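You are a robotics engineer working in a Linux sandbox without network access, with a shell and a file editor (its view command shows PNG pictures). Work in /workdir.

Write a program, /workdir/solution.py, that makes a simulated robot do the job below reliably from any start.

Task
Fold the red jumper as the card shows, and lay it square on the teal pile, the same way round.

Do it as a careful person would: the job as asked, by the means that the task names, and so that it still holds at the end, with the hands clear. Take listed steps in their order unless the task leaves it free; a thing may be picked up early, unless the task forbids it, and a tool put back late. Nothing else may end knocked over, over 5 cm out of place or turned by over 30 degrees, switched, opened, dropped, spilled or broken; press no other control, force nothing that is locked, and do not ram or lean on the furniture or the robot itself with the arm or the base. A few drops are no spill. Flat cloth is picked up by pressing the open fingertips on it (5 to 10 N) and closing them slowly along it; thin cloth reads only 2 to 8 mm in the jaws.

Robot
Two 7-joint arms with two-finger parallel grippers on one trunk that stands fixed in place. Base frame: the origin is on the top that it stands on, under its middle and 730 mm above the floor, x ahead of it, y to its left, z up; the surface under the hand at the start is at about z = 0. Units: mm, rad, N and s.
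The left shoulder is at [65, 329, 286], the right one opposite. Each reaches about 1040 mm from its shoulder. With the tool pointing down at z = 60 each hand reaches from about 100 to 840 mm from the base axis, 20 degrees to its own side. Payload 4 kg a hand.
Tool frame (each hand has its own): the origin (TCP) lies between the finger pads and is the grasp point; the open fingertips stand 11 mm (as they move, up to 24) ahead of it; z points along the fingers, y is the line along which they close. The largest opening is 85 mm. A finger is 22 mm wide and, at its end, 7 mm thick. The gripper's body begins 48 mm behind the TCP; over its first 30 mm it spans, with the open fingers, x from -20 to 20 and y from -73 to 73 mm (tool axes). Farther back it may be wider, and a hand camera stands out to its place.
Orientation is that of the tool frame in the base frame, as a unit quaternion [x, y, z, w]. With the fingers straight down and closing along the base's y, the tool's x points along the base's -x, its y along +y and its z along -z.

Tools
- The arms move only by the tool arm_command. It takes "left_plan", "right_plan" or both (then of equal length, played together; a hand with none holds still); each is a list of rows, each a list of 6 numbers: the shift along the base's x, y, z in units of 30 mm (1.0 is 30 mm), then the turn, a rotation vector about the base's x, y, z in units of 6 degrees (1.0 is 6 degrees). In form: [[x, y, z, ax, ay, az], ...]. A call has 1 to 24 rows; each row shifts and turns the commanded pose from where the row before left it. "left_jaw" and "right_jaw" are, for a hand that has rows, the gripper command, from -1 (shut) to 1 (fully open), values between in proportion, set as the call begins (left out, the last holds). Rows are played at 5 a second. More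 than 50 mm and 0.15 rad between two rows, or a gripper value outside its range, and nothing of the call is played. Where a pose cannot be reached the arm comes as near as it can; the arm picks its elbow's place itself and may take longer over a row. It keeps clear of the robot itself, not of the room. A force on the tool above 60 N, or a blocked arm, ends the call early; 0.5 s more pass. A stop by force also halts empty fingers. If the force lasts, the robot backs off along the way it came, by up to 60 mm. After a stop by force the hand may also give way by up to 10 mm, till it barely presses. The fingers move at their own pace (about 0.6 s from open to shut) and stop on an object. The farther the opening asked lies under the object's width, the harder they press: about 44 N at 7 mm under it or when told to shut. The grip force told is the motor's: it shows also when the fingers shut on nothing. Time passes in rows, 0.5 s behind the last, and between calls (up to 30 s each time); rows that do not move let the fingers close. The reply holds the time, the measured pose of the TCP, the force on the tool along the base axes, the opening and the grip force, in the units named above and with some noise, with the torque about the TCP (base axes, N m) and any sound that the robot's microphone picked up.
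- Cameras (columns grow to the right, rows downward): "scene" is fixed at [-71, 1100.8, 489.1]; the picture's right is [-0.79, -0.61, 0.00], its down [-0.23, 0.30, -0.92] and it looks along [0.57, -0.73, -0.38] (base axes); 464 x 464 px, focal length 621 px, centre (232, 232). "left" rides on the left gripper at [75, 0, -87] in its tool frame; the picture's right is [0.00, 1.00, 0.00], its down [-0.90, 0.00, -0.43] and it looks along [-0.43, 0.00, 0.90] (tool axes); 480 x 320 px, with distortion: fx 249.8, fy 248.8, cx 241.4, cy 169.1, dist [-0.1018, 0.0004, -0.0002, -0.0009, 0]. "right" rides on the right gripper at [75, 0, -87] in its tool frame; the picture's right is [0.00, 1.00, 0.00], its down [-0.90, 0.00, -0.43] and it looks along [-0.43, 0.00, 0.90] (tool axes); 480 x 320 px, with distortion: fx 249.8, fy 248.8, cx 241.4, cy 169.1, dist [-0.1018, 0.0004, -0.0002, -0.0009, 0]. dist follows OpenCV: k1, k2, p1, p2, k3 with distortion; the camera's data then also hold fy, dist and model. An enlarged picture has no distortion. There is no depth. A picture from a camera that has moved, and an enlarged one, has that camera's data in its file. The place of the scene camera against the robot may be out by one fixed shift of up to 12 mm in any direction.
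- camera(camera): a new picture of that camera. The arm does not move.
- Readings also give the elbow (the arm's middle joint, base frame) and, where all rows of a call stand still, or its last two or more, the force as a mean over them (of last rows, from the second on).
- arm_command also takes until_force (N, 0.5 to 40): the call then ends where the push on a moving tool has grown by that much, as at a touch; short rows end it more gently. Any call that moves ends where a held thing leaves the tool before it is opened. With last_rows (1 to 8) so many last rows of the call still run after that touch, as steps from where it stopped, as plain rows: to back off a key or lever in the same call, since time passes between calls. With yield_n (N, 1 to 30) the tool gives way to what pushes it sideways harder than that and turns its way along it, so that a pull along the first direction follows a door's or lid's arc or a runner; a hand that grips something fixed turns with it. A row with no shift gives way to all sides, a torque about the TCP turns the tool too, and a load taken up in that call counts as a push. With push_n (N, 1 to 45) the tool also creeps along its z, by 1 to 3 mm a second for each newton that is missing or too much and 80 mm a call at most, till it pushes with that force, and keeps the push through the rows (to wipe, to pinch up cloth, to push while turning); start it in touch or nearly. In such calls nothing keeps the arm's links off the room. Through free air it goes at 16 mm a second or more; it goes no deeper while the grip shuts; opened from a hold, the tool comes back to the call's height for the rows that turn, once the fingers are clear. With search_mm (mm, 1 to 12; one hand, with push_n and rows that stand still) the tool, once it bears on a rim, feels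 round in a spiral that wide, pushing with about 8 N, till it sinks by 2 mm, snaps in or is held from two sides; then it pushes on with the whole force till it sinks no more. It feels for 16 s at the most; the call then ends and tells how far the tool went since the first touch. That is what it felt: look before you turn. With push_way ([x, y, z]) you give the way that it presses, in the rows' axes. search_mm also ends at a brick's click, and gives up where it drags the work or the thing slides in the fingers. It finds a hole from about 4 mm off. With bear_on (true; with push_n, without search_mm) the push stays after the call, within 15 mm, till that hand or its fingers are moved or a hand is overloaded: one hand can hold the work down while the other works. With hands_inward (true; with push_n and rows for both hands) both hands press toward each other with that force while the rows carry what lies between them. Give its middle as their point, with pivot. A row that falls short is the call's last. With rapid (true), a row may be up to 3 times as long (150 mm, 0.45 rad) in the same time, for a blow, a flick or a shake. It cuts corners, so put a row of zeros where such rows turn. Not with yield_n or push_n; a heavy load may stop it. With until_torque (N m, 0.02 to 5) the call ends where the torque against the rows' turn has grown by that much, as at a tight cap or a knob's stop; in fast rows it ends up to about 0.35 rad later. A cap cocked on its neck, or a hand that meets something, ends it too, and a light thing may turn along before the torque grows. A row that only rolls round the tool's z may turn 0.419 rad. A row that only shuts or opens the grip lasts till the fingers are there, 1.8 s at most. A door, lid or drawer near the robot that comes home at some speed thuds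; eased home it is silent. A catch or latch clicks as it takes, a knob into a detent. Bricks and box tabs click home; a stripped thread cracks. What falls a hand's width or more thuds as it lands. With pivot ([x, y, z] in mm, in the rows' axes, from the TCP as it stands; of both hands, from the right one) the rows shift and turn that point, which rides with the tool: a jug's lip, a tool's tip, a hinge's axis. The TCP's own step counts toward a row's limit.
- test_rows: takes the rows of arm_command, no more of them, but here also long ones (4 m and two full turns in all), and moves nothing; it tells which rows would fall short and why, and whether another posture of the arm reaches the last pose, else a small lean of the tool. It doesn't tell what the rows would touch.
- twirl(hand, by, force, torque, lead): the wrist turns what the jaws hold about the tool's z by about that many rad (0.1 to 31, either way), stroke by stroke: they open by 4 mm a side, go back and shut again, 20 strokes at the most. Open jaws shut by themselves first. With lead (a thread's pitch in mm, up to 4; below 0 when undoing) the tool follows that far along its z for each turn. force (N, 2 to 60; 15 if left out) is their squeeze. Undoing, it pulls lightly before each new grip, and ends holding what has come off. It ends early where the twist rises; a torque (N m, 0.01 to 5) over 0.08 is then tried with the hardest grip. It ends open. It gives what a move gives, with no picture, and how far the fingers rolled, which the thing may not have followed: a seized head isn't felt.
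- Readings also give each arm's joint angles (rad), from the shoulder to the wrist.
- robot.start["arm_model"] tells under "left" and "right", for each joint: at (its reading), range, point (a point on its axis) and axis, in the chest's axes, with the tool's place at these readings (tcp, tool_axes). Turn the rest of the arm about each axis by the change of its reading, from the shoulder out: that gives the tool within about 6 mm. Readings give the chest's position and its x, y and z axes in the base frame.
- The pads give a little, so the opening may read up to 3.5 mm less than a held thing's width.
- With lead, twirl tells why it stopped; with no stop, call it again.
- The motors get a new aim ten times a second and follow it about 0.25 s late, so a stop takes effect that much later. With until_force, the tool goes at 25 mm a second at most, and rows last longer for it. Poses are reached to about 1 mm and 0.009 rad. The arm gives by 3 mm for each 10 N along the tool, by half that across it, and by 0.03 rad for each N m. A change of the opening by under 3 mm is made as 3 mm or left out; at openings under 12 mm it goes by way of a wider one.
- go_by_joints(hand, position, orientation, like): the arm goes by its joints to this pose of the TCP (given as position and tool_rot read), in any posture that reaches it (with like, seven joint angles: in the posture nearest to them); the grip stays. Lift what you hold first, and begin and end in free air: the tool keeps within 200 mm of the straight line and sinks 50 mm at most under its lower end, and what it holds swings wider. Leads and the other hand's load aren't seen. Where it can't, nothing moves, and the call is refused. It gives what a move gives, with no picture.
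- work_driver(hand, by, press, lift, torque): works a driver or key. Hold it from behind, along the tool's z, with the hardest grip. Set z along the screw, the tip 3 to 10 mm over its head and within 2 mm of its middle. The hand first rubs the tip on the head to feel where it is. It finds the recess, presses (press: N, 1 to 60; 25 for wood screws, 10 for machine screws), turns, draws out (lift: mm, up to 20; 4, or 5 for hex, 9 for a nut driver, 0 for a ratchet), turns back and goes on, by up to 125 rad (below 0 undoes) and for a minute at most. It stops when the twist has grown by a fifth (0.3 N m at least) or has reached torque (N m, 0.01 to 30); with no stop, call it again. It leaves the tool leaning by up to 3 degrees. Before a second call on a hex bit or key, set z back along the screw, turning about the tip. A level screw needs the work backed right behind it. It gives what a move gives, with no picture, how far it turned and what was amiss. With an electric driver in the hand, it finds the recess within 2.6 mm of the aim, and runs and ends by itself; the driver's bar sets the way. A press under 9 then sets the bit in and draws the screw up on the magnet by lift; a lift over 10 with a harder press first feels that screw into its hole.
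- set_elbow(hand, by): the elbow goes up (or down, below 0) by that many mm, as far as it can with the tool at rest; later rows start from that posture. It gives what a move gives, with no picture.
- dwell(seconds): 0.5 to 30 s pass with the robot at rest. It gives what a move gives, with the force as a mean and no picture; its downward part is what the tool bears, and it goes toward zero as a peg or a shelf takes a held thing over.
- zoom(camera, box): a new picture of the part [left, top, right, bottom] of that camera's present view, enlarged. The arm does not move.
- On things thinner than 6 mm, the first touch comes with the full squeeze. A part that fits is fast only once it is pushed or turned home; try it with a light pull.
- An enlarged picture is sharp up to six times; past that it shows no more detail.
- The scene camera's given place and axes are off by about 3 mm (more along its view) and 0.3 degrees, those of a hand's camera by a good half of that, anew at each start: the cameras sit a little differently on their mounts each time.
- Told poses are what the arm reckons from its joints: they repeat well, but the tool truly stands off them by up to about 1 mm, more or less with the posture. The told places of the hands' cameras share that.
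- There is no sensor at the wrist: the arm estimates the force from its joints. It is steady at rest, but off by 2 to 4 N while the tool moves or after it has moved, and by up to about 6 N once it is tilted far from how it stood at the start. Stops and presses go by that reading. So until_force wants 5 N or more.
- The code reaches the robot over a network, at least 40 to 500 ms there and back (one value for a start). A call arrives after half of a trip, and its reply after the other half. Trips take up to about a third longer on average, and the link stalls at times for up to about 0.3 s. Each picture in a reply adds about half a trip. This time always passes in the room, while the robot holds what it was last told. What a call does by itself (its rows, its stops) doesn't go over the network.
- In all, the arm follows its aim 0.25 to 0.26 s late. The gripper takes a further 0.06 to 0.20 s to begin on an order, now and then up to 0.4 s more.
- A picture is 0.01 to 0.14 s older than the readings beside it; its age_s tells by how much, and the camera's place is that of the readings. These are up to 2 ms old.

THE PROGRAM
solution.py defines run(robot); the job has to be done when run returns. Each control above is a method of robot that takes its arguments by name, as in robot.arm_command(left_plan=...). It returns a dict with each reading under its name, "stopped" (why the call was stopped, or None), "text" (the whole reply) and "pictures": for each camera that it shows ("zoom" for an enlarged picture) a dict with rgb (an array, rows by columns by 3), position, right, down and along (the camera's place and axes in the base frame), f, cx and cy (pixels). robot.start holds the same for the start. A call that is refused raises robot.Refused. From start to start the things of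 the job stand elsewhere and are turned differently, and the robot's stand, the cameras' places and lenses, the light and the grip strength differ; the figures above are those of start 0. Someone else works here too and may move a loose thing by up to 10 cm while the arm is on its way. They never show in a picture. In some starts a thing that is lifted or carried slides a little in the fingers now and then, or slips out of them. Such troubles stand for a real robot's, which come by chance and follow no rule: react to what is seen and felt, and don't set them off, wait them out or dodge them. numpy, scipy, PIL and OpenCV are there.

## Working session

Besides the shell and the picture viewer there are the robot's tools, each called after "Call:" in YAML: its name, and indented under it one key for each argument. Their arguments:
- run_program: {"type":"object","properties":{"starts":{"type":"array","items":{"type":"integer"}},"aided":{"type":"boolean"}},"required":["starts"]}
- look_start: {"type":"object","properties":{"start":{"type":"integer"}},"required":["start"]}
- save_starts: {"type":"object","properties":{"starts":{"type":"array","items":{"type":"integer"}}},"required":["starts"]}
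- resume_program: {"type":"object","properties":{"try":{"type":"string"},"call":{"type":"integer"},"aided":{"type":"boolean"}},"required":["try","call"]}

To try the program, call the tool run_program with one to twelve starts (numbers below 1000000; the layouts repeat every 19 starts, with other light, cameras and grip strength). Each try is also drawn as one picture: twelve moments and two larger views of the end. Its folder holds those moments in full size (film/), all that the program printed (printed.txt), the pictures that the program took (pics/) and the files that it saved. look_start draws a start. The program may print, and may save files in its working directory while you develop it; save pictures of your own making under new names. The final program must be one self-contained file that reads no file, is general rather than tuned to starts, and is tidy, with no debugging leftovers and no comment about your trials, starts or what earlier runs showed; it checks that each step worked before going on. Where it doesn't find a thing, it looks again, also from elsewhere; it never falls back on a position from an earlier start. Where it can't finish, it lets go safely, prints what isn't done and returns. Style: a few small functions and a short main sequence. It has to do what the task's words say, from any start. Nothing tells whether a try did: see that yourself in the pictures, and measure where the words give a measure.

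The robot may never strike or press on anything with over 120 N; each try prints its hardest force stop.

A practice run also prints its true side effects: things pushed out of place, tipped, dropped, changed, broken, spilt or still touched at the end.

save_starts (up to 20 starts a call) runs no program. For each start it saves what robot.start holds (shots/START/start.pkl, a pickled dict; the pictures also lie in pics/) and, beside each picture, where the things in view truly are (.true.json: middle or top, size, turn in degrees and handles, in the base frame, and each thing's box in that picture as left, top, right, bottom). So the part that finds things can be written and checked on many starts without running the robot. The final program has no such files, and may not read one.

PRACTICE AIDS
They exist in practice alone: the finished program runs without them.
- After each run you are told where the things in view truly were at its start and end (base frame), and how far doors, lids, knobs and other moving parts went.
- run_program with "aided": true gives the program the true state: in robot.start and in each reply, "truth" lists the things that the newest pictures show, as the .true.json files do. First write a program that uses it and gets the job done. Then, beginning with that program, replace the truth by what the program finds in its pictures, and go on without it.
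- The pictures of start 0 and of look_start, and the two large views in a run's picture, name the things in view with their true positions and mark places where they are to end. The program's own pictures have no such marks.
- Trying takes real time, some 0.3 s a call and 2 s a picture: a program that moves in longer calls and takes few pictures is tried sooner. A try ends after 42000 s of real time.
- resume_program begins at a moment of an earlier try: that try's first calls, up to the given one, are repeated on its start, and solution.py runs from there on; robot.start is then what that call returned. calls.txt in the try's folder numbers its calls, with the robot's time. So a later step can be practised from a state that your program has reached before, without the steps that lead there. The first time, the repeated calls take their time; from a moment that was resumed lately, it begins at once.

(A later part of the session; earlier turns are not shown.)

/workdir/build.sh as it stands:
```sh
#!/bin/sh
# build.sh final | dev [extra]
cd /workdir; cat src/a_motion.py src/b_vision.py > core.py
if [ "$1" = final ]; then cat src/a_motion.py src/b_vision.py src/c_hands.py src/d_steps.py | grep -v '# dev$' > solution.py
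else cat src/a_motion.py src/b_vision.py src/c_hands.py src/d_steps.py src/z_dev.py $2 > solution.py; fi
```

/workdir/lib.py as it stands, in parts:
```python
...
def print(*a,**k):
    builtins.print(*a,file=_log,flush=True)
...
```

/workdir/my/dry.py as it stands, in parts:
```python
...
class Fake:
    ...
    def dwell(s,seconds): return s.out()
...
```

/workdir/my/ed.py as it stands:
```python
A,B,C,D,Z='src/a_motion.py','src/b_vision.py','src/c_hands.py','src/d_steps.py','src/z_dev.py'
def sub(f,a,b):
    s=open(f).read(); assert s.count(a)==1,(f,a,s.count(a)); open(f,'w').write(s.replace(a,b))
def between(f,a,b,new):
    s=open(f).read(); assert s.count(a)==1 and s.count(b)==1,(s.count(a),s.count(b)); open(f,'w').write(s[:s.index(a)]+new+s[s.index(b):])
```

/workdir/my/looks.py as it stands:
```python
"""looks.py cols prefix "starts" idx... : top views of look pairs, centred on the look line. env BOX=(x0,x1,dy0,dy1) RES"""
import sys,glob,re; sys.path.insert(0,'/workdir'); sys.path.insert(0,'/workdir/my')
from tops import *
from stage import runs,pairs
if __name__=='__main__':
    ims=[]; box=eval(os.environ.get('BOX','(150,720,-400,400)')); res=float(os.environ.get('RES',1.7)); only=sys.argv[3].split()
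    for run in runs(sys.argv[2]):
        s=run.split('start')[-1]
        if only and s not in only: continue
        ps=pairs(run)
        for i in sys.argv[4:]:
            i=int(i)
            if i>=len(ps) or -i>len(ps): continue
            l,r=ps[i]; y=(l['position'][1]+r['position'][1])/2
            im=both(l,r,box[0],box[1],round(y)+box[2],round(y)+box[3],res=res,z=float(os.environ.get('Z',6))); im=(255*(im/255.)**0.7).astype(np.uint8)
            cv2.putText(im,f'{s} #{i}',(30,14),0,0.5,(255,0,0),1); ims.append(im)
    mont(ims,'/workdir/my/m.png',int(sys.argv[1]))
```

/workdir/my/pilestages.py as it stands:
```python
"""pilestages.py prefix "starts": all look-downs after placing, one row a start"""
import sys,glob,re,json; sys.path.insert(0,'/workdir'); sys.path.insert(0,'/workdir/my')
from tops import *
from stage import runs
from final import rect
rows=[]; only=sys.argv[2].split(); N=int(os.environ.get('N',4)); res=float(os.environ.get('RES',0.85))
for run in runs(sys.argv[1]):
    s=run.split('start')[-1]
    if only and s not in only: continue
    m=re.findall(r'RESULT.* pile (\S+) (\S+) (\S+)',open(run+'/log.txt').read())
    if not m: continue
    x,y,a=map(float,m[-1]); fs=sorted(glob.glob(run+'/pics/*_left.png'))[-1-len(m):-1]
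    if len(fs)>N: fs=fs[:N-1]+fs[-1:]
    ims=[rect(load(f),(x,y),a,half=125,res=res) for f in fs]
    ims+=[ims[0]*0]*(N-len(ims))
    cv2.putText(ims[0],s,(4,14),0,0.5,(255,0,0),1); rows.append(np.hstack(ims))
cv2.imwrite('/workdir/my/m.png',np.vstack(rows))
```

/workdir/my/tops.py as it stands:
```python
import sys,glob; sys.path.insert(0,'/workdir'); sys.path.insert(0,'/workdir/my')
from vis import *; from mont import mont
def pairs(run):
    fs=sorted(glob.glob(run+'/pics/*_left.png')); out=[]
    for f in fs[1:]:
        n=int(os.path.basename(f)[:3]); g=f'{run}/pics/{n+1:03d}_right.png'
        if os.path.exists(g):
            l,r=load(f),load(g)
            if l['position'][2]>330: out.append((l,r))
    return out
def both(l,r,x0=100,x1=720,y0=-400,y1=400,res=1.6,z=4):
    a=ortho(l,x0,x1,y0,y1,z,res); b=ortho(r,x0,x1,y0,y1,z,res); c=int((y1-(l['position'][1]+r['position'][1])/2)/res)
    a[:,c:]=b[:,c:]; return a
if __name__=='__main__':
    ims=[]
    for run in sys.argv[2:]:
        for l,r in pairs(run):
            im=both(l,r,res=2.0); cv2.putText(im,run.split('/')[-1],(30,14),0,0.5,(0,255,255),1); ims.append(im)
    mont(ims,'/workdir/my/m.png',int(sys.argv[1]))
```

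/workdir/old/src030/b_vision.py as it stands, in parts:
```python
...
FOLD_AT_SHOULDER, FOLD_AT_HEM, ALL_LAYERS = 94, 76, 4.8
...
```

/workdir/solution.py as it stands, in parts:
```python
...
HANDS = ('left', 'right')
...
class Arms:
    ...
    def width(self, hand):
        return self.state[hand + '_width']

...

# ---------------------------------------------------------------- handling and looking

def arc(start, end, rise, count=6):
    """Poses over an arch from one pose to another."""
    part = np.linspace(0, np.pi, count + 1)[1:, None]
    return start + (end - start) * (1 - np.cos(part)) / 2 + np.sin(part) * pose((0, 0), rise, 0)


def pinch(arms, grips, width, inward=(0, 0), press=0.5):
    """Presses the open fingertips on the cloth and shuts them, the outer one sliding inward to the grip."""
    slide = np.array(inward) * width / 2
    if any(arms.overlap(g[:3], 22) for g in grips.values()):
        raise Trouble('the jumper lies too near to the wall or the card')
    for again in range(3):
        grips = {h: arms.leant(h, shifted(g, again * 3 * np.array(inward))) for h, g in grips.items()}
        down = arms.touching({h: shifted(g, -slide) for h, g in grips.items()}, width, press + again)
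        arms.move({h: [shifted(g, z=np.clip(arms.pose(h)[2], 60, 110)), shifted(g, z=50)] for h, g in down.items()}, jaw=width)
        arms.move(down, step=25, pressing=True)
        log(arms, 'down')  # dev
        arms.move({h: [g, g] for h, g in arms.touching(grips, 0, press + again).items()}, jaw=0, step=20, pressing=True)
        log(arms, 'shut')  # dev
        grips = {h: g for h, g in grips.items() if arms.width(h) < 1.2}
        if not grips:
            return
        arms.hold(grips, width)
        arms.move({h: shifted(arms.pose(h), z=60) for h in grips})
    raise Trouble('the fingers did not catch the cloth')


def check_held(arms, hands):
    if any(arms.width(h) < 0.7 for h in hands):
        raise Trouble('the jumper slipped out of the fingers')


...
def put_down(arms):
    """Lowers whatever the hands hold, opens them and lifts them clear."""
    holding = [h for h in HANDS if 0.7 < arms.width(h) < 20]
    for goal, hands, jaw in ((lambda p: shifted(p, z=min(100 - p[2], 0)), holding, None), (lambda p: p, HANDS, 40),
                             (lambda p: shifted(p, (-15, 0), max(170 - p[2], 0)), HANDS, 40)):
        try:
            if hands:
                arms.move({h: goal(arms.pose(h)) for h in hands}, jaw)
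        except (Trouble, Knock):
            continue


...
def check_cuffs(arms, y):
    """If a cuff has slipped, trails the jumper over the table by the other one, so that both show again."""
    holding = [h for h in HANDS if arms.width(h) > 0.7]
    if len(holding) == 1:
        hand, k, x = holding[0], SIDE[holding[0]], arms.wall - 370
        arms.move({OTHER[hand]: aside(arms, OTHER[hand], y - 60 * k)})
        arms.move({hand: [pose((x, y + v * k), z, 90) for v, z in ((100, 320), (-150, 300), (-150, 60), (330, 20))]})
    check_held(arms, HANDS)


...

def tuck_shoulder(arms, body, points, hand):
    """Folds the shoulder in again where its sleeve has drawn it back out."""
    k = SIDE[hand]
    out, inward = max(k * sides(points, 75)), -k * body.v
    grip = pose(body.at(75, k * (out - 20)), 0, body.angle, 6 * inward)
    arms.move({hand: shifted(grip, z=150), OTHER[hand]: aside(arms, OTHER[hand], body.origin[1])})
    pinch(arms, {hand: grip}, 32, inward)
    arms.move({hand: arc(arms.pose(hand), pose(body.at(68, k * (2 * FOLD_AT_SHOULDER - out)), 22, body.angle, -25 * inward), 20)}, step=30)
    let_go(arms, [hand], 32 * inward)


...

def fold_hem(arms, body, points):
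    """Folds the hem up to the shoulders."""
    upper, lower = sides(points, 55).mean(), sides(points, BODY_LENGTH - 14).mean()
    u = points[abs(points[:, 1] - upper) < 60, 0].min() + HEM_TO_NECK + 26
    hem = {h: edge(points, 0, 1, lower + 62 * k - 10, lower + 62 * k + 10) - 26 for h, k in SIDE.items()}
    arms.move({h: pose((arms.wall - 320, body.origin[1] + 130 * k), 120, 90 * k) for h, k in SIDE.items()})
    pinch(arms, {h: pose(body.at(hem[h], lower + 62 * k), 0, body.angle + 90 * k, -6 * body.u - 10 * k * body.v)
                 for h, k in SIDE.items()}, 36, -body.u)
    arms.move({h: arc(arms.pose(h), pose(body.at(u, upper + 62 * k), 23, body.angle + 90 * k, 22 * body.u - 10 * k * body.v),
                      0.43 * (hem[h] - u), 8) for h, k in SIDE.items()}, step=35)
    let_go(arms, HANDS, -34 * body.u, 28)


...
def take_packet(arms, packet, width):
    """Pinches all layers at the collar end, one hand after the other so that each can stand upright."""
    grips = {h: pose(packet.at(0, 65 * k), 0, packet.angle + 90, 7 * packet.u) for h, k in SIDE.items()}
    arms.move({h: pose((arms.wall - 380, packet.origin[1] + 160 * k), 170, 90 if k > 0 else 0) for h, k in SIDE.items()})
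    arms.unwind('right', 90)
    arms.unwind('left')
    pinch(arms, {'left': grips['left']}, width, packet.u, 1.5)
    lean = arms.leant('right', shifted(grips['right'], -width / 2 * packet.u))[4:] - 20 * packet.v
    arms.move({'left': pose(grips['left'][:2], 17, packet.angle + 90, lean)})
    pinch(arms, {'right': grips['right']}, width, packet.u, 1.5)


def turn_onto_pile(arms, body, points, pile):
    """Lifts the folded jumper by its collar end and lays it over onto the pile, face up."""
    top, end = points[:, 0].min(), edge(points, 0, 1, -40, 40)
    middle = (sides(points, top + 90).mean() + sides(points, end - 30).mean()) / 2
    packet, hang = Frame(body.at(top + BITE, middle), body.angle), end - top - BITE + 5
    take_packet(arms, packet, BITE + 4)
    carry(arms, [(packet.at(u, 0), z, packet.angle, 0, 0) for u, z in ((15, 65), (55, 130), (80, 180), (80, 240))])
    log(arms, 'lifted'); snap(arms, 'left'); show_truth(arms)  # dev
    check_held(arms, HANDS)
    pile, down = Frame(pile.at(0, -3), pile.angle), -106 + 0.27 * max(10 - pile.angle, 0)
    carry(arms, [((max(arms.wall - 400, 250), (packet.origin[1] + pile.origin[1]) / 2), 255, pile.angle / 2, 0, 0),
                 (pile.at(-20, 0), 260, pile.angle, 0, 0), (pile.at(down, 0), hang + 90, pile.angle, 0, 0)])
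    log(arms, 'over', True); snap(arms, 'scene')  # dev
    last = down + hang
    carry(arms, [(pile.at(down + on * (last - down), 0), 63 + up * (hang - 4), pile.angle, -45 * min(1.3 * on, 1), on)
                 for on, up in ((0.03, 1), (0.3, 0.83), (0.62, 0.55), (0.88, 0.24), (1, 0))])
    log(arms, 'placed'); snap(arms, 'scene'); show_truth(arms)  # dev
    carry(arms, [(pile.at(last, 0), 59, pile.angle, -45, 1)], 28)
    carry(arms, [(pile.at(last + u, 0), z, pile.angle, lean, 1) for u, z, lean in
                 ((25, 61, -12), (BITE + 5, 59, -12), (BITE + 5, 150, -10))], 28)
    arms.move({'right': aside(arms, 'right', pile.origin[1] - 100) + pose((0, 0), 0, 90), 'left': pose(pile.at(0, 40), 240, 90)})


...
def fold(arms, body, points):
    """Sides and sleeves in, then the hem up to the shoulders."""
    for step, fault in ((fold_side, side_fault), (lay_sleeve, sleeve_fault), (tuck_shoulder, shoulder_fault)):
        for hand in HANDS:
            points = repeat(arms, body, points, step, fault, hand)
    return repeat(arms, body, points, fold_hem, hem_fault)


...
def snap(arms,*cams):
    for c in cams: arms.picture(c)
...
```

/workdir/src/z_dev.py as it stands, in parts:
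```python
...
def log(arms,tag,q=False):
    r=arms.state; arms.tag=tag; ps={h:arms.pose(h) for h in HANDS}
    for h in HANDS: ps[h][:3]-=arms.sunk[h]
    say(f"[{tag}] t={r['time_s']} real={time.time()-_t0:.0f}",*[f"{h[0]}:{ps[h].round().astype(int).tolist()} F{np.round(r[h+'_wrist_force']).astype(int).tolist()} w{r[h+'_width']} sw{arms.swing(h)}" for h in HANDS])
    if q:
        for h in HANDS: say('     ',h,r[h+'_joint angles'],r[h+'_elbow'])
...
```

```bash
cd /workdir; grep -v "^\[\(down\|look\|laid\)" runs/040_start1344/log.txt | grep -v "elbow\|^      " | cut -c1-200; N=5 RES=1.0 python3 my/pilestages.py 040 ""; cp my/m.png my/m2.png; BOX="(230,660,-180,180)" RES=1.0 python3 my/looks.py 4 040 "" 0 1 2 3
```

```text
    truth centre=[460, 29, 9] own_corners=[[573, -16, 20], [570, 61, 12], [338, -52, 13], [315, 78, 27]] neck=[266, 24, 2] top_z=33 0.46
[shut] t=303.6 real=1205 l:[375, 358, 155, 45, 0, 0] F[0, -1, 1] w40.0 sw-2 r:[340, -63, 3, 1, 0, 6] F[0, -1, 7] w3.5 sw9
    truth centre=[459, 30, 9] own_corners=[[573, -16, 20], [570, 61, 13], [333, -47, 6], [314, 78, 27]] neck=[265, 26, 2] top_z=33 0.46
    tuck_shoulder right fault 3.0 30:90/-97 55:94/-111 100:86/-112 160:89/-112 220:90/-104 280:86/-90 340:79/-77 ends 1 367
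[shut] t=325.6 real=1308 l:[375, 359, 156, 45, 0, 0] F[-2, -2, 1] w40.0 sw0 r:[339, -59, 3, 1, 0, 6] F[1, -3, 8] w3.5 sw5
    truth centre=[457, 29, 9] own_corners=[[570, -19, 20], [568, 59, 12], [327, -44, 11], [314, 79, 27]] neck=[265, 27, 2] top_z=33 0.46
    tuck_shoulder right fault 2.0 30:89/-97 55:94/-109 100:86/-110 160:89/-112 220:88/-105 280:84/-92 340:75/-80 ends 1 365
[shut] t=349.4 real=1376 l:[376, 360, 155, 45, 0, 0] F[-1, 0, 0] w40.0 sw1 r:[340, -58, 3, 2, 0, 6] F[0, -3, 9] w3.5 sw9
    truth centre=[456, 29, 9] own_corners=[[568, -21, 20], [567, 58, 12], [325, -43, 9], [313, 80, 26]] neck=[263, 28, 2] top_z=33 0.47
    tuck_shoulder right fault 3.0 30:91/-103 55:96/-109 100:87/-112 160:89/-112 220:88/-106 280:83/-92 340:73/-81 ends -1 363
[shut] t=379.1 real=1469 l:[595, 95, 4, 92, -5, -10] F[-1, -2, 4] w3.8 sw-22 r:[598, -28, 5, -88, -5, 10] F[1, -1, 6] w2.9 sw-5
    truth centre=[385, 25, 16] own_corners=[[428, -22, 13], [424, 50, 13], [323, -43, 5], [310, 78, 14]] neck=[263, 29, 2] top_z=46 0.26
    fold_hem fault -32.0 30:92/-104 55:94/-109 100:87/-114 160:89/-115 ends -1 192
[shut] t=424.0 real=1656 l:[320, 78, 6, 91, 7, 0] F[-2, 1, 15] w6.7 sw-2 r:[315, -144, 170, 90, 0, 0] F[0, -1, 2] w39.7 sw1
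[shut] t=431.0 real=1769 l:[319, 80, 17, 92, 7, -20] F[-1, 1, 0] w6.7 sw11 r:[326, -49, 4, 91, 8, 1] F[0, -1, 13] w3.8 sw0
[lifted] t=436.0 real=1863 l:[399, 83, 237, 92, 4, -12] F[0, 0, -2] w6.4 sw13 r:[404, -49, 238, 91, 4, 10] F[-1, -2, 1] w3.5 sw9
    truth centre=[397, 21, 162] own_corners=[[385, -33, 125], [390, 40, 119], [406, -34, 230], [401, 76, 230]] neck=[383, 43, 256] top_z=271 0.08
[over] t=443.7 real=1982 l:[228, 751, 216, 58, -7, -10] F[0, 0, 0] w6.4 sw9 r:[158, 639, 210, 62, -15, 57] F[0, 2, 0] w3.5 sw37
[placed] t=450.7 real=2096 l:[338, 682, 68, 56, -34, 16] F[-2, 0, 2] w5.1 sw4 r:[261, 574, 72, 50, -20, 49] F[-2, 1, 0] w3.5 sw43
    truth centre=[247, 670, 67] own_corners=[[188, 648, 74], [224, 710, 78], [269, 589, 69], [327, 682, 60]] neck=[318, 644, 91] top_z=113 0.21
[end] t=461.6 real=2188 l:[312, 597, 300, 90, 20, 12] F[0, 1, 0] w28.5 sw-2 r:[375, 214, 156, 45, 0, 0] F[0, -1, 1] w28.5 sw13
RESULT u -100 66 v -82 97 box [-101.2  -96.2] [68.4 99.8] neck [70.3 19.8] z58.0 top 90.0 cz 66.0 pile 275.0 647.0 -32
    corners [[-92.0, -105.0], [74.0, -59.0], [39.0, 107.0], [-98.0, 94.0]]
[end] t=474.8 real=2235 l:[313, 597, 299, 90, 20, 12] F[-1, 1, -1] w85.1 sw0 r:[375, 215, 157, 45, 0, 0] F[0, -1, 1] w28.5 sw12
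RESULT u -85 88 v -86 97 box [ -86.2 -100.8] [94.2 98.4] neck [101.2  25.2] z48.0 top 96.0 cz 66.0 pile 275.0 647.0 -32
    corners [[-82.0, -104.0], [78.0, -80.0], [63.0, 102.0], [-83.0, 95.0]]
    band 13 8 moved 0 collar 18
[press] t=479.9 real=2246 l:[317, 642, 46, -30, -5, 3] F[-3, 0, 7] w85.1 sw9 r:[375, 215, 157, 45, 0, 0] F[1, -1, 1] w28.5 sw12
[drew] t=481.2 real=2267 l:[307, 622, 45, -33, -5, 4] F[0, 1, 4] w86.4 sw9 r:[375, 215, 157, 45, 0, 0] F[1, -1, 1] w28.5 sw12
[end] t=486.8 real=2295 l:[313, 597, 301, 90, 20, 12] F[-2, 0, -1] w85.1 sw0 r:[375, 215, 157, 45, 0, 0] F[1, -1, 1] w28.5 sw12
RESULT u -83 91 v -97 87 box [ -85.6 -104. ] [93.9 93. ] neck [103.9   7.9] z48.0 top 96.0 cz 66.0 pile 275.0 647.0 -32
    corners [[-88.0, -106.0], [73.0, -97.0], [70.0, 89.0], [-75.0, 92.0]]
    band 14 1 moved 0 collar 2
[pat] t=493.1 real=2312 l:[254, 717, 62, -33, -5, 3] F[-2, 0, 7] w48.6 sw7 r:[375, 215, 157, 45, 0, 0] F[1, 0, 1] w28.5 sw12
[pat] t=497.6 real=2354 l:[204, 637, 61, -33, -5, 3] F[-2, 0, 7] w48.6 sw6 r:[375, 215, 157, 45, 0, 0] F[1, -1, 1] w28.5 sw12
[end] t=503.0 real=2383 l:[312, 597, 301, 90, 20, 12] F[-1, 1, -1] w48.3 sw-2 r:[375, 215, 157, 45, 0, 0] F[1, 0, 1] w28.5 sw12
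RESULT u -85 91 v -97 87 box [ -87.9 -102.6] [93.3 90.7] neck [102.5   8.2] z49.0 top 91.0 cz 64.0 pile 275.0 647.0 -32
    corners [[-90.0, -105.0], [71.0, -98.0], [69.0, 90.0], [-79.0, 92.0]]
    FINAL red jumper {'name': 'red jumper', 'centre': [257.0, 654.0, 64.0], 'corners': [[143.0, 606.0, 51.0], [283.0, 526.0, 59.0], [382.0, 686.0, 54.0], [258.0, 767.0, 68.0]], 'top_z': 91.0, 'own_cor
    FINAL folded teal jumper top {'name': 'folded teal jumper', 'centre': [275.0, 634.0, 38.0], 'size': [184.0, 183.0, 26.0], 'yaw': -125.0, 'tilt': 0, 'foot_top_z': [26.0, 51.0]}
    FINAL folded teal jumper {'name': 'folded teal jumper', 'centre': [283.0, 636.0, 13.0], 'size': [184.0, 183.0, 26.0], 'yaw': -128.0, 'tilt': 0, 'foot_top_z': [-1.0, 27.0]}
misfit 10.742403161097869
```

View /workdir/my/m.png

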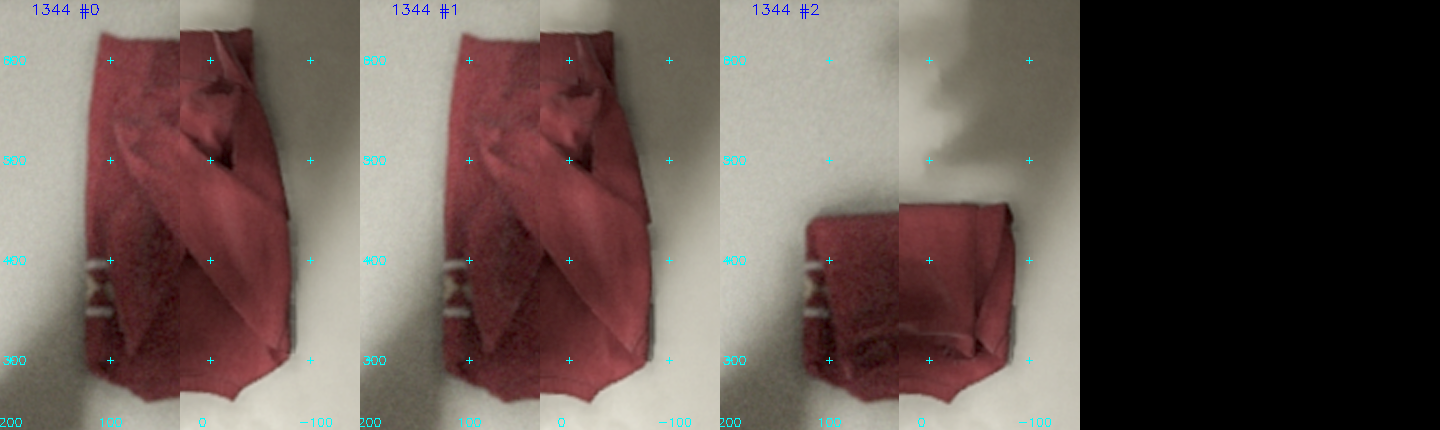

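View /workdir/my/m2.png

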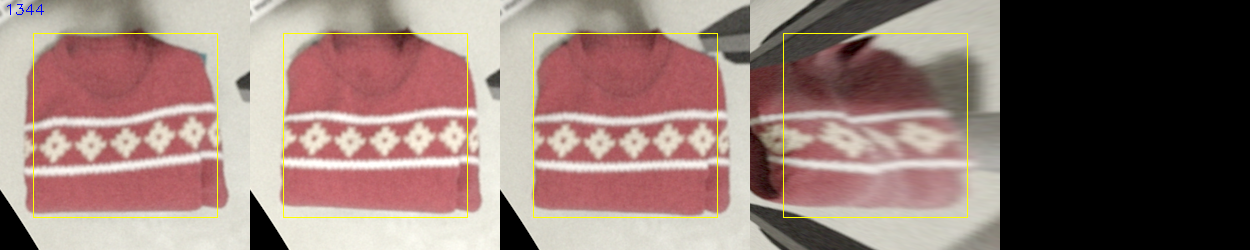

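```bash
cd /workdir && cat > my/tab3.py <<'E'
import glob,re,sys,numpy as np
for run in sorted(glob.glob('/workdir/runs/0[34]*_start*')):
    if run.split('/')[-1][:3] not in sys.argv[1:]: continue
    try: t=open(run+'/log.txt').read()
    except: continue
    m=re.search(r'\[lifted\] t=(\S+).*l:\[(-?\d+), (-?\d+).* w(\S+) .*r:\[(-?\d+), (-?\d+).* w(\S+) .*\n +truth centre=(\[.*?\]) own_corners=(\[\[.*?\]\]) neck=(\[.*?\])',t)
    R=re.search(r'RESULT u (\S+) (\S+) v (\S+) (\S+)',t)
    if not m or not R: continue
    g=np.array([(int(m[2])+int(m[5]))/2,(int(m[3])+int(m[6]))/2,238]); c=np.array(eval(m[8]))-g; o=np.array(eval(m[9]))-g
    to=float(re.search(r'\[over\] t=(\S+)',t)[1]); tp=float(re.search(r'\[placed\] t=(\S+)',t)[1])
    s=int(run.split('start')[-1]); print(f'{s:4d} L{s%19:<2d} w {m[4]}/{m[7]} centre',c.round().astype(int),'cuffs',o[:2].mean(0).round().astype(int),'sh',o[2:].round().astype(int).tolist(),'dt %.1f %.1f'%(to-float(m[1]),tp-to),R.groups())
E
python3 my/tab3.py 034 035 036 039 040; ls runs/039_start1344/pics | tail -30 | tr '\n' ' '
```

```text
 876 L2  w 8.1/5.9 centre [ 14   6 -71] cuffs [ 10 -10 -98] sh [[0, -24, 3], [4, 58, -12]] dt 6.3 9.5 ('-93', '62', '-81', '85')
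 880 L6  w 6.4/5.1 centre [  4   4 -80] cuffs [  4 -28 -99] sh [[-2, -20, -24], [0, 33, -8]] dt 6.2 5.1 ('-103', '58', '-67', '85')
 885 L11 w 6.4/7.2 centre [  0  -4 -79] cuffs [   9  -16 -108] sh [[6, -12, -18], [12, 16, -29]] dt 5.8 5.1 ('-105', '58', '-81', '73')
 889 L15 w 5.9/6.8 centre [  8   2 -75] cuffs [  10  -29 -110] sh [[13, -22, -1], [0, 52, -10]] dt 6.2 5.6 ('-96', '71', '-76', '81')
 892 L18 w 6.5/6.0 centre [ 15   6 -73] cuffs [  22  -24 -108] sh [[13, -12, -7], [5, 36, -13]] dt 6.1 9.7 ('-90', '67', '-88', '88')
 896 L3  w 7.1/7.7 centre [  9   1 -74] cuffs [  12  -12 -114] sh [[-2, -21, -8], [0, 39, -2]] dt 6.3 5.4 ('-95', '69', '-83', '80')
 901 L8  w 7.2/6.4 centre [  0   1 -76] cuffs [   2  -14 -117] sh [[-2, -8, -14], [-2, 29, -6]] dt 6.4 5.7 ('-93', '69', '-74', '82')
 905 L12 w 4.0/6.7 centre [ 16   0 -76] cuffs [  18    4 -113] sh [[2, -17, -16], [6, 40, -11]] dt 6.5 5.6 ('-91', '83', '-77', '80')
 907 L14 w 3.5/5.9 centre [  2   2 -73] cuffs [   0  -20 -114] sh [[-2, -49, -8], [8, 54, -14]] dt 7.6 6.0 ('-95', '79', '-82', '78')
 909 L16 w 5.6/7.7 centre [ 16  -2 -69] cuffs [ 18 -22 -98] sh [[2, -32, -8], [2, 34, 1]] dt 5.9 5.1 ('-87', '76', '-74', '79')
 914 L2  w 6.6/5.9 centre [ -4  -1 -75] cuffs [   0  -24 -107] sh [[-6, -28, -7], [2, 36, -27]] dt 6.4 8.6 ('-85', '81', '-78', '83')
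 923 L11 w 6.8/5.0 centre [ 15   6 -72] cuffs [ 22 -20 -88] sh [[10, -20, 2], [3, 52, -9]] dt 6.2 5.6 ('-91', '65', '-76', '88')
 928 L16 w 4.8/6.4 centre [  3  -2 -74] cuffs [  -1  -27 -102] sh [[0, -28, -8], [3, 35, -9]] dt 6.2 5.3 ('-92', '80', '-84', '83')
 930 L18 w 5.1/4.5 centre [  9  -2 -77] cuffs [   4  -15 -109] sh [[-5, -14, -29], [-1, 36, -5]] dt 5.7 6.3 ('-92', '77', '-78', '84')
 931 L0  w 6.8/7.2 centre [ 14   4 -71] cuffs [  22   -9 -108] sh [[3, -32, 6], [2, 60, -14]] dt 7.5 5.9 ('-92', '70', '-73', '81')
 937 L6  w 6.8/6.1 centre [  6   2 -72] cuffs [  0 -11 -99] sh [[4, -74, -7], [0, 50, -2]] dt 6.4 5.8 ('-93', '81', '-80', '87')
 941 L10 w 4.3/8.2 centre [  5  -1 -80] cuffs [  2 -20 -84] sh [[9, -37, 1], [1, 40, -20]] dt 6.8 8.9 ('-88', '69', '-84', '78')
 944 L13 w 6.9/7.1 centre [  1   2 -69] cuffs [-10 -12 -98] sh [[5, -18, -3], [2, 45, -1]] dt 7.2 5.5 ('-93', '61', '-75', '80')
1033 L7  w 3.6/8.0 centre [  6 -12 -73] cuffs [ 40 -39 -90] sh [[-12, -42, -44], [12, 70, -21]] dt 8.6 8.6 ('-110', '30', '-95', '86')
1071 L7  w 6.7/4.8 centre [ 12   2 -77] cuffs [ 14 -24 -98] sh [[4, -47, -10], [2, 46, -5]] dt 7.6 5.4 ('-95', '73', '-81', '83')
1090 L7  w 4.4/6.4 centre [  0  -5 -85] cuffs [  -5  -20 -124] sh [[0, -40, -2], [-6, 39, -28]] dt 9.9 6.0 ('-99', '72', '-88', '89')
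 959 L9  w 3.8/5.2 centre [ -6  -8 -84] cuffs [ -12  -26 -110] sh [[2, -38, -18], [-4, 12, -37]] dt 6.9 5.6 ('-105', '63', '-82', '103')
 960 L10 w 4.5/4.8 centre [ 12  -1 -79] cuffs [ 24 -36 -98] sh [[12, -29, -3], [-2, 51, 0]] dt 6.9 10.1 ('-90', '72', '-84', '85')
 964 L14 w 7.7/5.3 centre [ 10  10 -71] cuffs [   9    1 -104] sh [[6, -36, 11], [6, 70, -14]] dt 7.0 5.4 ('-87', '77', '-85', '91')
 979 L10 w 6.1/7.1 centre [  3   3 -72] cuffs [  -2  -14 -104] sh [[-2, -27, 2], [12, 74, -22]] dt 7.1 11.5 ('-88', '76', '-79', '79')
1299 L7  w 4.9/5.2 centre [  9   4 -82] cuffs [   7  -16 -120] sh [[26, -36, -17], [3, 42, -17]] dt 13.8 12.8 ('-101', '64', '-82', '81')
1337 L7  w 6.4/3.9 centre [ 12  14 -82] cuffs [ 22 -28 -94] sh [[12, -16, -11], [6, 60, -14]] dt 14.2 15.0 ('-103', '59', '-81', '93')
1344 L14 w 7.7/2.6 centre [ 16   9 -77] cuffs [  22   -7 -117] sh [[7, -61, -15], [2, 69, -11]] dt 7.2 6.2 ('-63', '94', '-75', '111')
1356 L7  w 7.5/5.2 centre [ 10   6 -69] cuffs [ 15 -15 -99] sh [[8, -40, 6], [-2, 30, -15]] dt 15.1 17.0 ('-85', '79', '-79', '82')
1359 L10 w 6.5/4.1 centre [  3  16 -80] cuffs [   2    4 -117] sh [[1, -6, -23], [4, 66, -19]] dt 7.1 10.4 ('-86', '74', '-84', '93')
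1375 L7  w 5.7/5.3 centre [  6   6 -75] cuffs [   8   -9 -107] sh [[-2, -31, 4], [0, 34, -4]] dt 15.1 13.5 ('-97', '65', '-81', '83')
1413 L7  w 4.8/4.8 centre [ 12  -2 -84] cuffs [ 14 -22 -92] sh [[5, -63, -7], [0, 41, 2]] dt 15.2 16.6 ('-99', '61', '-84', '79')
1432 L7  w 4.8/4.8 centre [  2  -2 -78] cuffs [   7  -34 -113] sh [[10, -34, -17], [2, 49, -19]] dt 16.9 12.8 ('-90', '78', '-87', '78')
1344 L14 w 6.4/3.5 centre [ -4   4 -76] cuffs [ -14  -14 -116] sh [[4, -51, -8], [0, 59, -8]] dt 7.7 7.0 ('-100', '66', '-82', '97')
173_right.json 173_right.png 192_left.json 192_left.png 193_right.json 193_right.png 195_scene.json 195_scene.png 197_left.json 197_left.png 209_left.json 209_left.png 212_scene.json 212_scene.png 214_scene.json 214_scene.png 219_left.json 219_left.png 224_left.json 224_left.png 229_left.json 229_left.png 235_left.json 235_left.png 246_left.json 246_left.png 249_left.json 249_left.png 250_scene.json 250_scene.png 
```

```bash
cd /workdir && python3 - <<'E'
import cv2,glob,numpy as np
a=[cv2.imread(f'runs/039_start1344/pics/{n}_scene.png') for n in (212,214)]
fs=sorted(glob.glob('runs/040_start1344/pics/*_scene.png')); print(fs)
b=[cv2.imread(f) for f in fs[-3:-1]]
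cv2.imwrite('my/m.png',np.vstack([np.hstack(a),np.hstack(b)]))
E
```

```text
['runs/040_start1344/pics/238_scene.png', 'runs/040_start1344/pics/254_scene.png', 'runs/040_start1344/pics/256_scene.png', 'runs/040_start1344/pics/285_scene.png']
```

View /workdir/my/m.png

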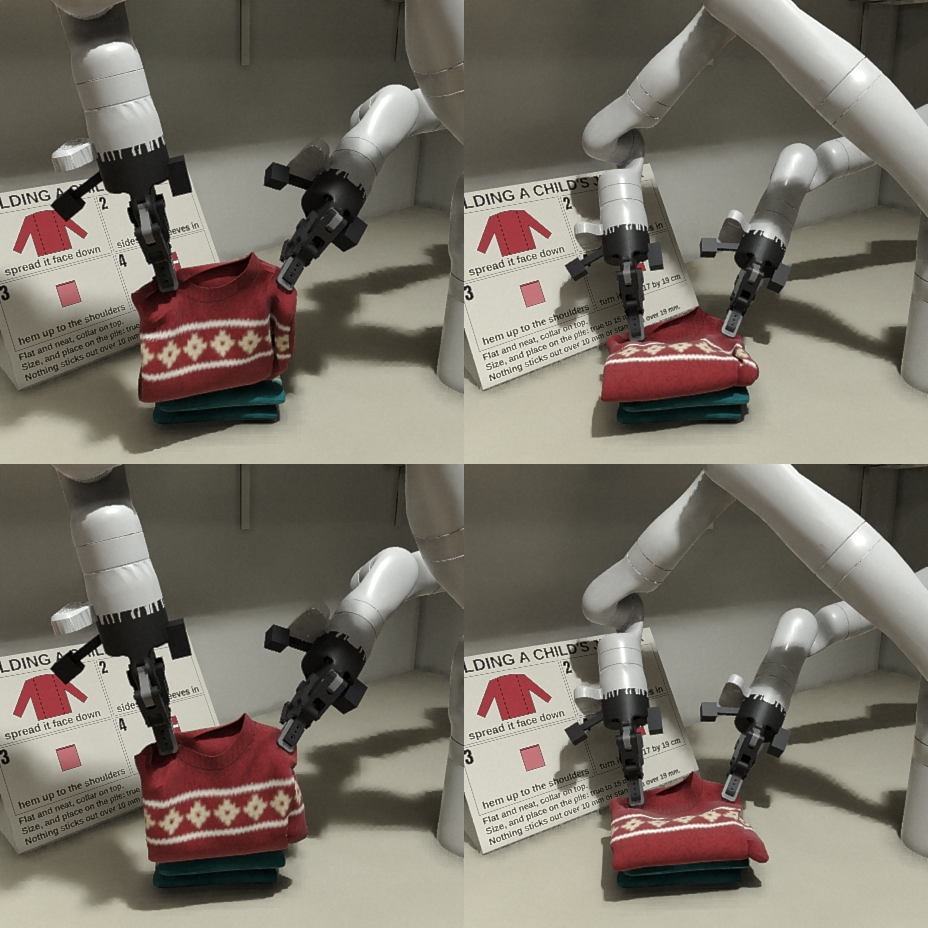

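```bash
cd /workdir && cat > /tmp/e.py <<'E'
import sys; sys.path.insert(0,'my')
from ed import *
between(D,"def tuck_shoulder(","def fold_hem(","")
sub(D,", (tuck_shoulder, shoulder_fault))",")")
sub(C,"inward=(0, 0), press=0.5):","inward=(0, 0), press=0.5, thickness=THINNEST):")
sub(C,"if arms.width(h) < 1.2}","if arms.width(h) < (THINNEST if again else thickness)}")
sub(C,"handling and looking\n\n","handling and looking\n\nEMPTY, THINNEST, ALL_LAYERS = 0.7, 1.2, 3.3\n\n\n")
sub(C,"arms.width(h) < 0.7 for","arms.width(h) < EMPTY for")
sub(C,"if 0.7 < arms.width","if EMPTY < arms.width")
sub(D,"arms.width(h) > 0.7]","arms.width(h) > EMPTY]")
sub(D,"{'left': grips['left']}, width, packet.u, 1.5)","{'left': grips['left']}, width, packet.u, 1.5, ALL_LAYERS)")
sub(D,"{'right': grips['right']}, width, packet.u, 1.5)","{'right': grips['right']}, width, packet.u, 1.5, ALL_LAYERS)")
sub(D,"""    log(arms, 'over', True); snap(arms, 'scene')  # dev
""","""    arms.robot.dwell(seconds=1)
    check_held(arms, HANDS)
    log(arms, 'over', True)  # dev
""")
E
python3 /tmp/e.py; ./build.sh final; grep -n "say(\|log(\|report(\|snap(\|truth\|traceback\|dev" solution.py; wc solution.py; awk 'length>130' solution.py | wc -l; (Q=1 START=0 python3 my/dry.py 14 > /tmp/a.txt 2>&1 & Q=1 START=0 python3 my/dry.py 5 > /tmp/b.txt 2>&1; wait); cat /tmp/a.txt /tmp/b.txt | cut -c1-200
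```

```text
476:    light = np.log(picture['rgb'][..., 0].astype(np.float32) + 8)
 1054  7323 52796 solution.py
4
===== 14
   KIN right [259. 362. 275.] [238. 305. 579.] 722 [ 1.26  0.99 -0.24  0.38  0.23  1.58 -0.15] gap 129 []
rows 755
===== 5
rows 722
```

Call:
run_program:
  starts: [1520,1521,1522,1523,1524,1525,1526,1527,1528,1529,1530,1531]

```text
start 1520: the program ran to its end; ended at 358 s after 163 calls; force stops 0; side effects: none; picture: runs/041_start1520/film.png
truly, at the start (base frame, mm): red jumper middle [374.0, 121.0, 24.0], its own corners (two of the hem, then the upper outer ends) [[390.0, 217.0, 5.0], [460.0, 32.0, 3.0], [397.0, 77.0, 9.0], [319.0, 117.0, 3.0]], the middle of its top edge [440.0, 143.0, 1.0], 20% lying open
truly, at the end (base frame, mm): red jumper middle [270.0, 607.0, 67.0], its own corners (two of the hem, then the upper outer ends) [[257.0, 568.0, 76.0], [248.0, 610.0, 67.0], [334.0, 597.0, 57.0], [312.0, 654.0, 61.0]], the middle of its top edge [382.0, 626.0, 45.0], 21% lying open; folded teal jumper middle [288.0, 611.0, 38.0], turned -74.0 degrees; folded teal jumper middle [289.0, 633.0, 13.0], turned -77.0 degrees; folding card middle [558.0, 605.0, 133.0], turned -88.0 degrees

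start 1521: the program ran to its end; ended at 352 s after 181 calls; force stops 0; side effects: none; picture: runs/041_start1521/film.png
truly, at the start (base frame, mm): red jumper middle [493.0, 283.0, 24.0], its own corners (two of the hem, then the upper outer ends) [[519.0, 377.0, 5.0], [569.0, 186.0, 3.0], [512.0, 237.0, 9.0], [439.0, 285.0, 3.0]], the middle of its top edge [561.0, 298.0, 1.0], 20% lying open; folded teal jumper middle [336.0, 649.0, 38.0], turned -54.0 degrees; folding card middle [610.0, 670.0, 133.0], turned -90.0 degrees; folded teal jumper middle [338.0, 664.0, 13.0], turned -56.0 degrees
truly, at the end (base frame, mm): red jumper middle [319.0, 641.0, 66.0], its own corners (two of the hem, then the upper outer ends) [[315.0, 598.0, 74.0], [298.0, 615.0, 65.0], [393.0, 651.0, 61.0], [329.0, 716.0, 68.0]], the middle of its top edge [399.0, 709.0, 60.0], 22% lying open; folded teal jumper middle [336.0, 649.0, 38.0], turned -54.0 degrees; folded teal jumper middle [338.0, 664.0, 13.0], turned -56.0 degrees; folding card middle [610.0, 670.0, 133.0], turned -90.0 degrees

start 1522: the program ran to its end; ended at 382 s after 183 calls; force stops 0; side effects: none; picture: runs/041_start1522/film.png
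truly, at the start (base frame, mm): red jumper middle [384.0, -31.0, 24.0], its own corners (two of the hem, then the upper outer ends) [[404.0, 64.0, 5.0], [466.0, -124.0, 3.0], [405.0, -76.0, 9.0], [329.0, -33.0, 3.0]], the middle of its top edge [451.0, -12.0, 1.0], 20% lying open; folding card middle [554.0, 309.0, 133.0], turned -90.0 degrees
truly, at the end (base frame, mm): red jumper middle [262.0, 429.0, 66.0], its own corners (two of the hem, then the upper outer ends) [[211.0, 438.0, 69.0], [239.0, 443.0, 70.0], [308.0, 379.0, 59.0], [312.0, 445.0, 60.0]], the middle of its top edge [359.0, 383.0, 55.0], 21% lying open; folded teal jumper middle [273.0, 418.0, 38.0], turned -115.0 degrees; folded teal jumper middle [277.0, 422.0, 13.0], turned -118.0 degrees; folding card middle [554.0, 309.0, 133.0], turned -90.0 degrees

start 1523: the program ran to its end; ended at 337 s after 152 calls; force stops 0; side effects: none; picture: runs/041_start1523/film.png
truly, at the start (base frame, mm): red jumper middle [531.0, 23.0, 24.0], its own corners (two of the hem, then the upper outer ends) [[514.0, 119.0, 5.0], [641.0, -33.0, 3.0], [567.0, -10.0, 9.0], [480.0, 1.0, 3.0]], the middle of its top edge [586.0, 65.0, 1.0], 20% lying open; crank wheel middle [580.0, 185.0, 654.0], turned -90.0 degrees; folding card middle [604.0, 410.0, 133.0], turned -89.0 degrees; folded teal jumper middle [326.0, 434.0, 38.0], turned -102.0 degrees; ball winder base middle [575.0, 415.0, 679.0], turned -90.0 degrees; winder project board middle [620.0, 410.0, 644.0], turned -90.0 degrees; folded teal jumper middle [333.0, 440.0, 13.0], turned -105.0 degrees
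truly, at the end (base frame, mm): red jumper middle [308.0, 439.0, 69.0], its own corners (two of the hem, then the upper outer ends) [[283.0, 414.0, 75.0], [287.0, 466.0, 83.0], [364.0, 382.0, 72.0], [362.0, 465.0, 69.0]], the middle of its top edge [410.0, 425.0, 62.0], 20% lying open; folded teal jumper middle [326.0, 434.0, 38.0], turned -102.0 degrees; folded teal jumper middle [333.0, 440.0, 13.0], turned -105.0 degrees; folding card middle [604.0, 410.0, 133.0], turned -89.0 degrees; ball winder base middle [575.0, 415.0, 679.0], turned -90.0 degrees; winder project board middle [620.0, 410.0, 644.0], turned -90.0 degrees; loom project board middle [490.0, 205.0, -197.0], turned -90.0 degrees; crank wheel middle [580.0, 185.0, 654.0], turned -90.0 degrees

start 1524: the program ran to its end; ended at 40 s after 13 calls; force stops 0; side effects: none; picture: runs/041_start1524/film.png
truly, at the start (base frame, mm): red jumper middle [293.0, 299.0, 24.0], its own corners (two of the hem, then the upper outer ends) [[265.0, 393.0, 5.0], [409.0, 258.0, 3.0], [333.0, 271.0, 9.0], [246.0, 272.0, 3.0]], the middle of its top edge [343.0, 348.0, 1.0], 20% lying open
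truly, at the end (base frame, mm): red jumper middle [293.0, 299.0, 24.0], its own corners (two of the hem, then the upper outer ends) [[265.0, 393.0, 5.0], [409.0, 258.0, 3.0], [333.0, 271.0, 9.0], [246.0, 272.0, 3.0]], the middle of its top edge [343.0, 348.0, 1.0], 20% lying open; folded teal jumper middle [122.0, 725.0, 38.0], turned -71.0 degrees; folded teal jumper middle [122.0, 746.0, 13.0], turned -73.0 degrees; folding card middle [411.0, 722.0, 133.0], turned -91.0 degrees
The jumper is not folded onto the pile: there is no room to spread it between the robot and the wall

start 1525: the program ran to its end; ended at 351 s after 175 calls; force stops 0; side effects: none; picture: runs/041_start1525/film.png
truly, at the start (base frame, mm): red jumper middle [423.0, -104.0, 24.0], its own corners (two of the hem, then the upper outer ends) [[455.0, -12.0, 5.0], [494.0, -206.0, 3.0], [439.0, -151.0, 9.0], [369.0, -99.0, 3.0]], the middle of its top edge [492.0, -93.0, 1.0], 20% lying open; folding card middle [557.0, 318.0, 133.0], turned -89.0 degrees; folded teal jumper middle [288.0, 343.0, 38.0], turned -71.0 degrees; folded teal jumper middle [289.0, 363.0, 13.0], turned -74.0 degrees
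truly, at the end (base frame, mm): red jumper middle [270.0, 336.0, 66.0], its own corners (two of the hem, then the upper outer ends) [[263.0, 286.0, 70.0], [252.0, 328.0, 76.0], [326.0, 262.0, 52.0], [309.0, 388.0, 61.0]], the middle of its top edge [368.0, 372.0, 59.0], 22% lying open; folded teal jumper middle [294.0, 343.0, 38.0], turned -72.0 degrees; folded teal jumper middle [294.0, 363.0, 13.0], turned -74.0 degrees; folding card middle [557.0, 318.0, 133.0], turned -89.0 degrees

start 1526: the program ran to its end; ended at 395 s after 176 calls; force stops 0; side effects: none; picture: runs/041_start1526/film.png
truly, at the start (base frame, mm): red jumper middle [479.0, -91.0, 24.0], its own corners (two of the hem, then the upper outer ends) [[520.0, -2.0, 5.0], [540.0, -199.0, 3.0], [491.0, -139.0, 9.0], [426.0, -80.0, 3.0]], the middle of its top edge [549.0, -87.0, 1.0], 20% lying open; folded teal jumper middle [331.0, 268.0, 38.0], turned -66.0 degrees; folded teal jumper middle [331.0, 287.0, 13.0], turned -69.0 degrees; folding card middle [614.0, 325.0, 133.0], turned -89.0 degrees
truly, at the end (base frame, mm): red jumper middle [303.0, 257.0, 66.0], its own corners (two of the hem, then the upper outer ends) [[276.0, 225.0, 68.0], [281.0, 260.0, 73.0], [375.0, 254.0, 62.0], [326.0, 327.0, 59.0]], the middle of its top edge [403.0, 309.0, 53.0], 23% lying open; folded teal jumper middle [331.0, 268.0, 38.0], turned -66.0 degrees; folded teal jumper middle [331.0, 287.0, 13.0], turned -69.0 degrees; folding card middle [614.0, 325.0, 133.0], turned -89.0 degrees

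start 1527: the program ran to its end; ended at 762 s after 414 calls; force stops 0; side effects: none; picture: runs/041_start1527/film.png
truly, at the start (base frame, mm): red jumper middle [355.0, 73.0, 24.0], its own corners (two of the hem, then the upper outer ends) [[355.0, 171.0, 5.0], [455.0, -1.0, 3.0], [386.0, 34.0, 9.0], [302.0, 60.0, 3.0]], the middle of its top edge [417.0, 106.0, 1.0], 20% lying open; folding card middle [459.0, 474.0, 133.0], turned -92.0 degrees; folded teal jumper middle [186.0, 491.0, 38.0], turned -83.0 degrees; folded teal jumper middle [189.0, 505.0, 13.0], turned -85.0 degrees
truly, at the end (base frame, mm): red jumper middle [156.0, 485.0, 65.0], its own corners (two of the hem, then the upper outer ends) [[108.0, 448.0, 70.0], [123.0, 474.0, 62.0], [227.0, 444.0, 62.0], [221.0, 539.0, 57.0]], the middle of its top edge [275.0, 496.0, 61.0], 26% lying open; folded teal jumper middle [186.0, 491.0, 38.0], turned -83.0 degrees; folded teal jumper middle [189.0, 505.0, 13.0], turned -85.0 degrees; folding card middle [460.0, 474.0, 133.0], turned -92.0 degrees

start 1528: the program ran to its end; ended at 361 s after 155 calls; force stops 0; side effects: none; picture: runs/041_start1528/film.png
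truly, at the start (base frame, mm): red jumper middle [486.0, -28.0, 24.0], its own corners (two of the hem, then the upper outer ends) [[475.0, 70.0, 5.0], [593.0, -89.0, 3.0], [520.0, -63.0, 9.0], [434.0, -46.0, 3.0]], the middle of its top edge [544.0, 12.0, 1.0], 20% lying open; folding card middle [613.0, 417.0, 133.0], turned -90.0 degrees; folded teal jumper middle [334.0, 461.0, 38.0], turned -109.0 degrees; folded teal jumper middle [339.0, 465.0, 13.0], turned -112.0 degrees
truly, at the end (base frame, mm): red jumper middle [316.0, 472.0, 66.0], its own corners (two of the hem, then the upper outer ends) [[265.0, 435.0, 71.0], [292.0, 489.0, 68.0], [364.0, 417.0, 64.0], [382.0, 514.0, 57.0]], the middle of its top edge [415.0, 442.0, 59.0], 21% lying open; folded teal jumper middle [334.0, 461.0, 38.0], turned -109.0 degrees; folded teal jumper middle [339.0, 465.0, 13.0], turned -112.0 degrees; folding card middle [613.0, 417.0, 133.0], turned -90.0 degrees

start 1529: the program ran to its end; ended at 357 s after 187 calls; force stops 0; side effects: none; picture: runs/041_start1529/film.png
truly, at the start (base frame, mm): red jumper middle [459.0, 272.0, 24.0], its own corners (two of the hem, then the upper outer ends) [[469.0, 369.0, 5.0], [550.0, 189.0, 3.0], [485.0, 230.0, 9.0], [404.0, 265.0, 3.0]], the middle of its top edge [523.0, 298.0, 1.0], 20% lying open; folded teal jumper middle [330.0, 678.0, 38.0], turned -81.0 degrees; folded teal jumper middle [332.0, 694.0, 13.0], turned -84.0 degrees; folding card middle [610.0, 702.0, 133.0], turned -90.0 degrees
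truly, at the end (base frame, mm): red jumper middle [305.0, 682.0, 66.0], its own corners (two of the hem, then the upper outer ends) [[263.0, 655.0, 71.0], [263.0, 716.0, 67.0], [347.0, 663.0, 57.0], [335.0, 737.0, 62.0]], the middle of its top edge [414.0, 696.0, 55.0], 21% lying open; folded teal jumper middle [330.0, 678.0, 38.0], turned -81.0 degrees; folded teal jumper middle [332.0, 694.0, 13.0], turned -84.0 degrees; folding card middle [610.0, 702.0, 133.0], turned -90.0 degrees

start 1530: the program ran to its end; ended at 470 s after 227 calls; force stops 0; side effects: none; picture: runs/041_start1530/film.png
truly, at the start (base frame, mm): red jumper middle [417.0, 257.0, 24.0], its own corners (two of the hem, then the upper outer ends) [[463.0, 343.0, 5.0], [471.0, 146.0, 3.0], [426.0, 208.0, 9.0], [364.0, 271.0, 3.0]], the middle of its top edge [487.0, 257.0, 1.0], 20% lying open
truly, at the end (base frame, mm): red jumper middle [213.0, 658.0, 65.0], its own corners (two of the hem, then the upper outer ends) [[169.0, 656.0, 73.0], [191.0, 678.0, 75.0], [241.0, 624.0, 56.0], [272.0, 670.0, 57.0]], the middle of its top edge [299.0, 598.0, 59.0], 24% lying open; folded teal jumper middle [229.0, 645.0, 38.0], turned -122.0 degrees; folded teal jumper middle [236.0, 647.0, 13.0], turned -125.0 degrees; folding card middle [509.0, 670.0, 133.0], turned -90.0 degrees

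start 1531: the program ran to its end; ended at 351 s after 162 calls; force stops 0; side effects: none; picture: runs/041_start1531/film.png
truly, at the start (base frame, mm): red jumper middle [429.0, -15.0, 24.0], its own corners (two of the hem, then the upper outer ends) [[421.0, 83.0, 5.0], [534.0, -79.0, 3.0], [462.0, -51.0, 9.0], [377.0, -32.0, 3.0]], the middle of its top edge [488.0, 23.0, 1.0], 20% lying open; folding card middle [607.0, 362.0, 133.0], turned -89.0 degrees; folded teal jumper middle [336.0, 388.0, 38.0], turned -93.0 degrees; folded teal jumper middle [344.0, 396.0, 13.0], turned -95.0 degrees
truly, at the end (base frame, mm): red jumper middle [319.0, 382.0, 66.0], its own corners (two of the hem, then the upper outer ends) [[274.0, 371.0, 68.0], [289.0, 386.0, 69.0], [388.0, 343.0, 58.0], [360.0, 414.0, 68.0]], the middle of its top edge [438.0, 391.0, 39.0], 22% lying open; folded teal jumper middle [334.0, 377.0, 38.0], turned -94.0 degrees; folded teal jumper middle [343.0, 384.0, 13.0], turned -97.0 degrees; folding card middle [607.0, 362.0, 133.0], turned -89.0 degrees
```

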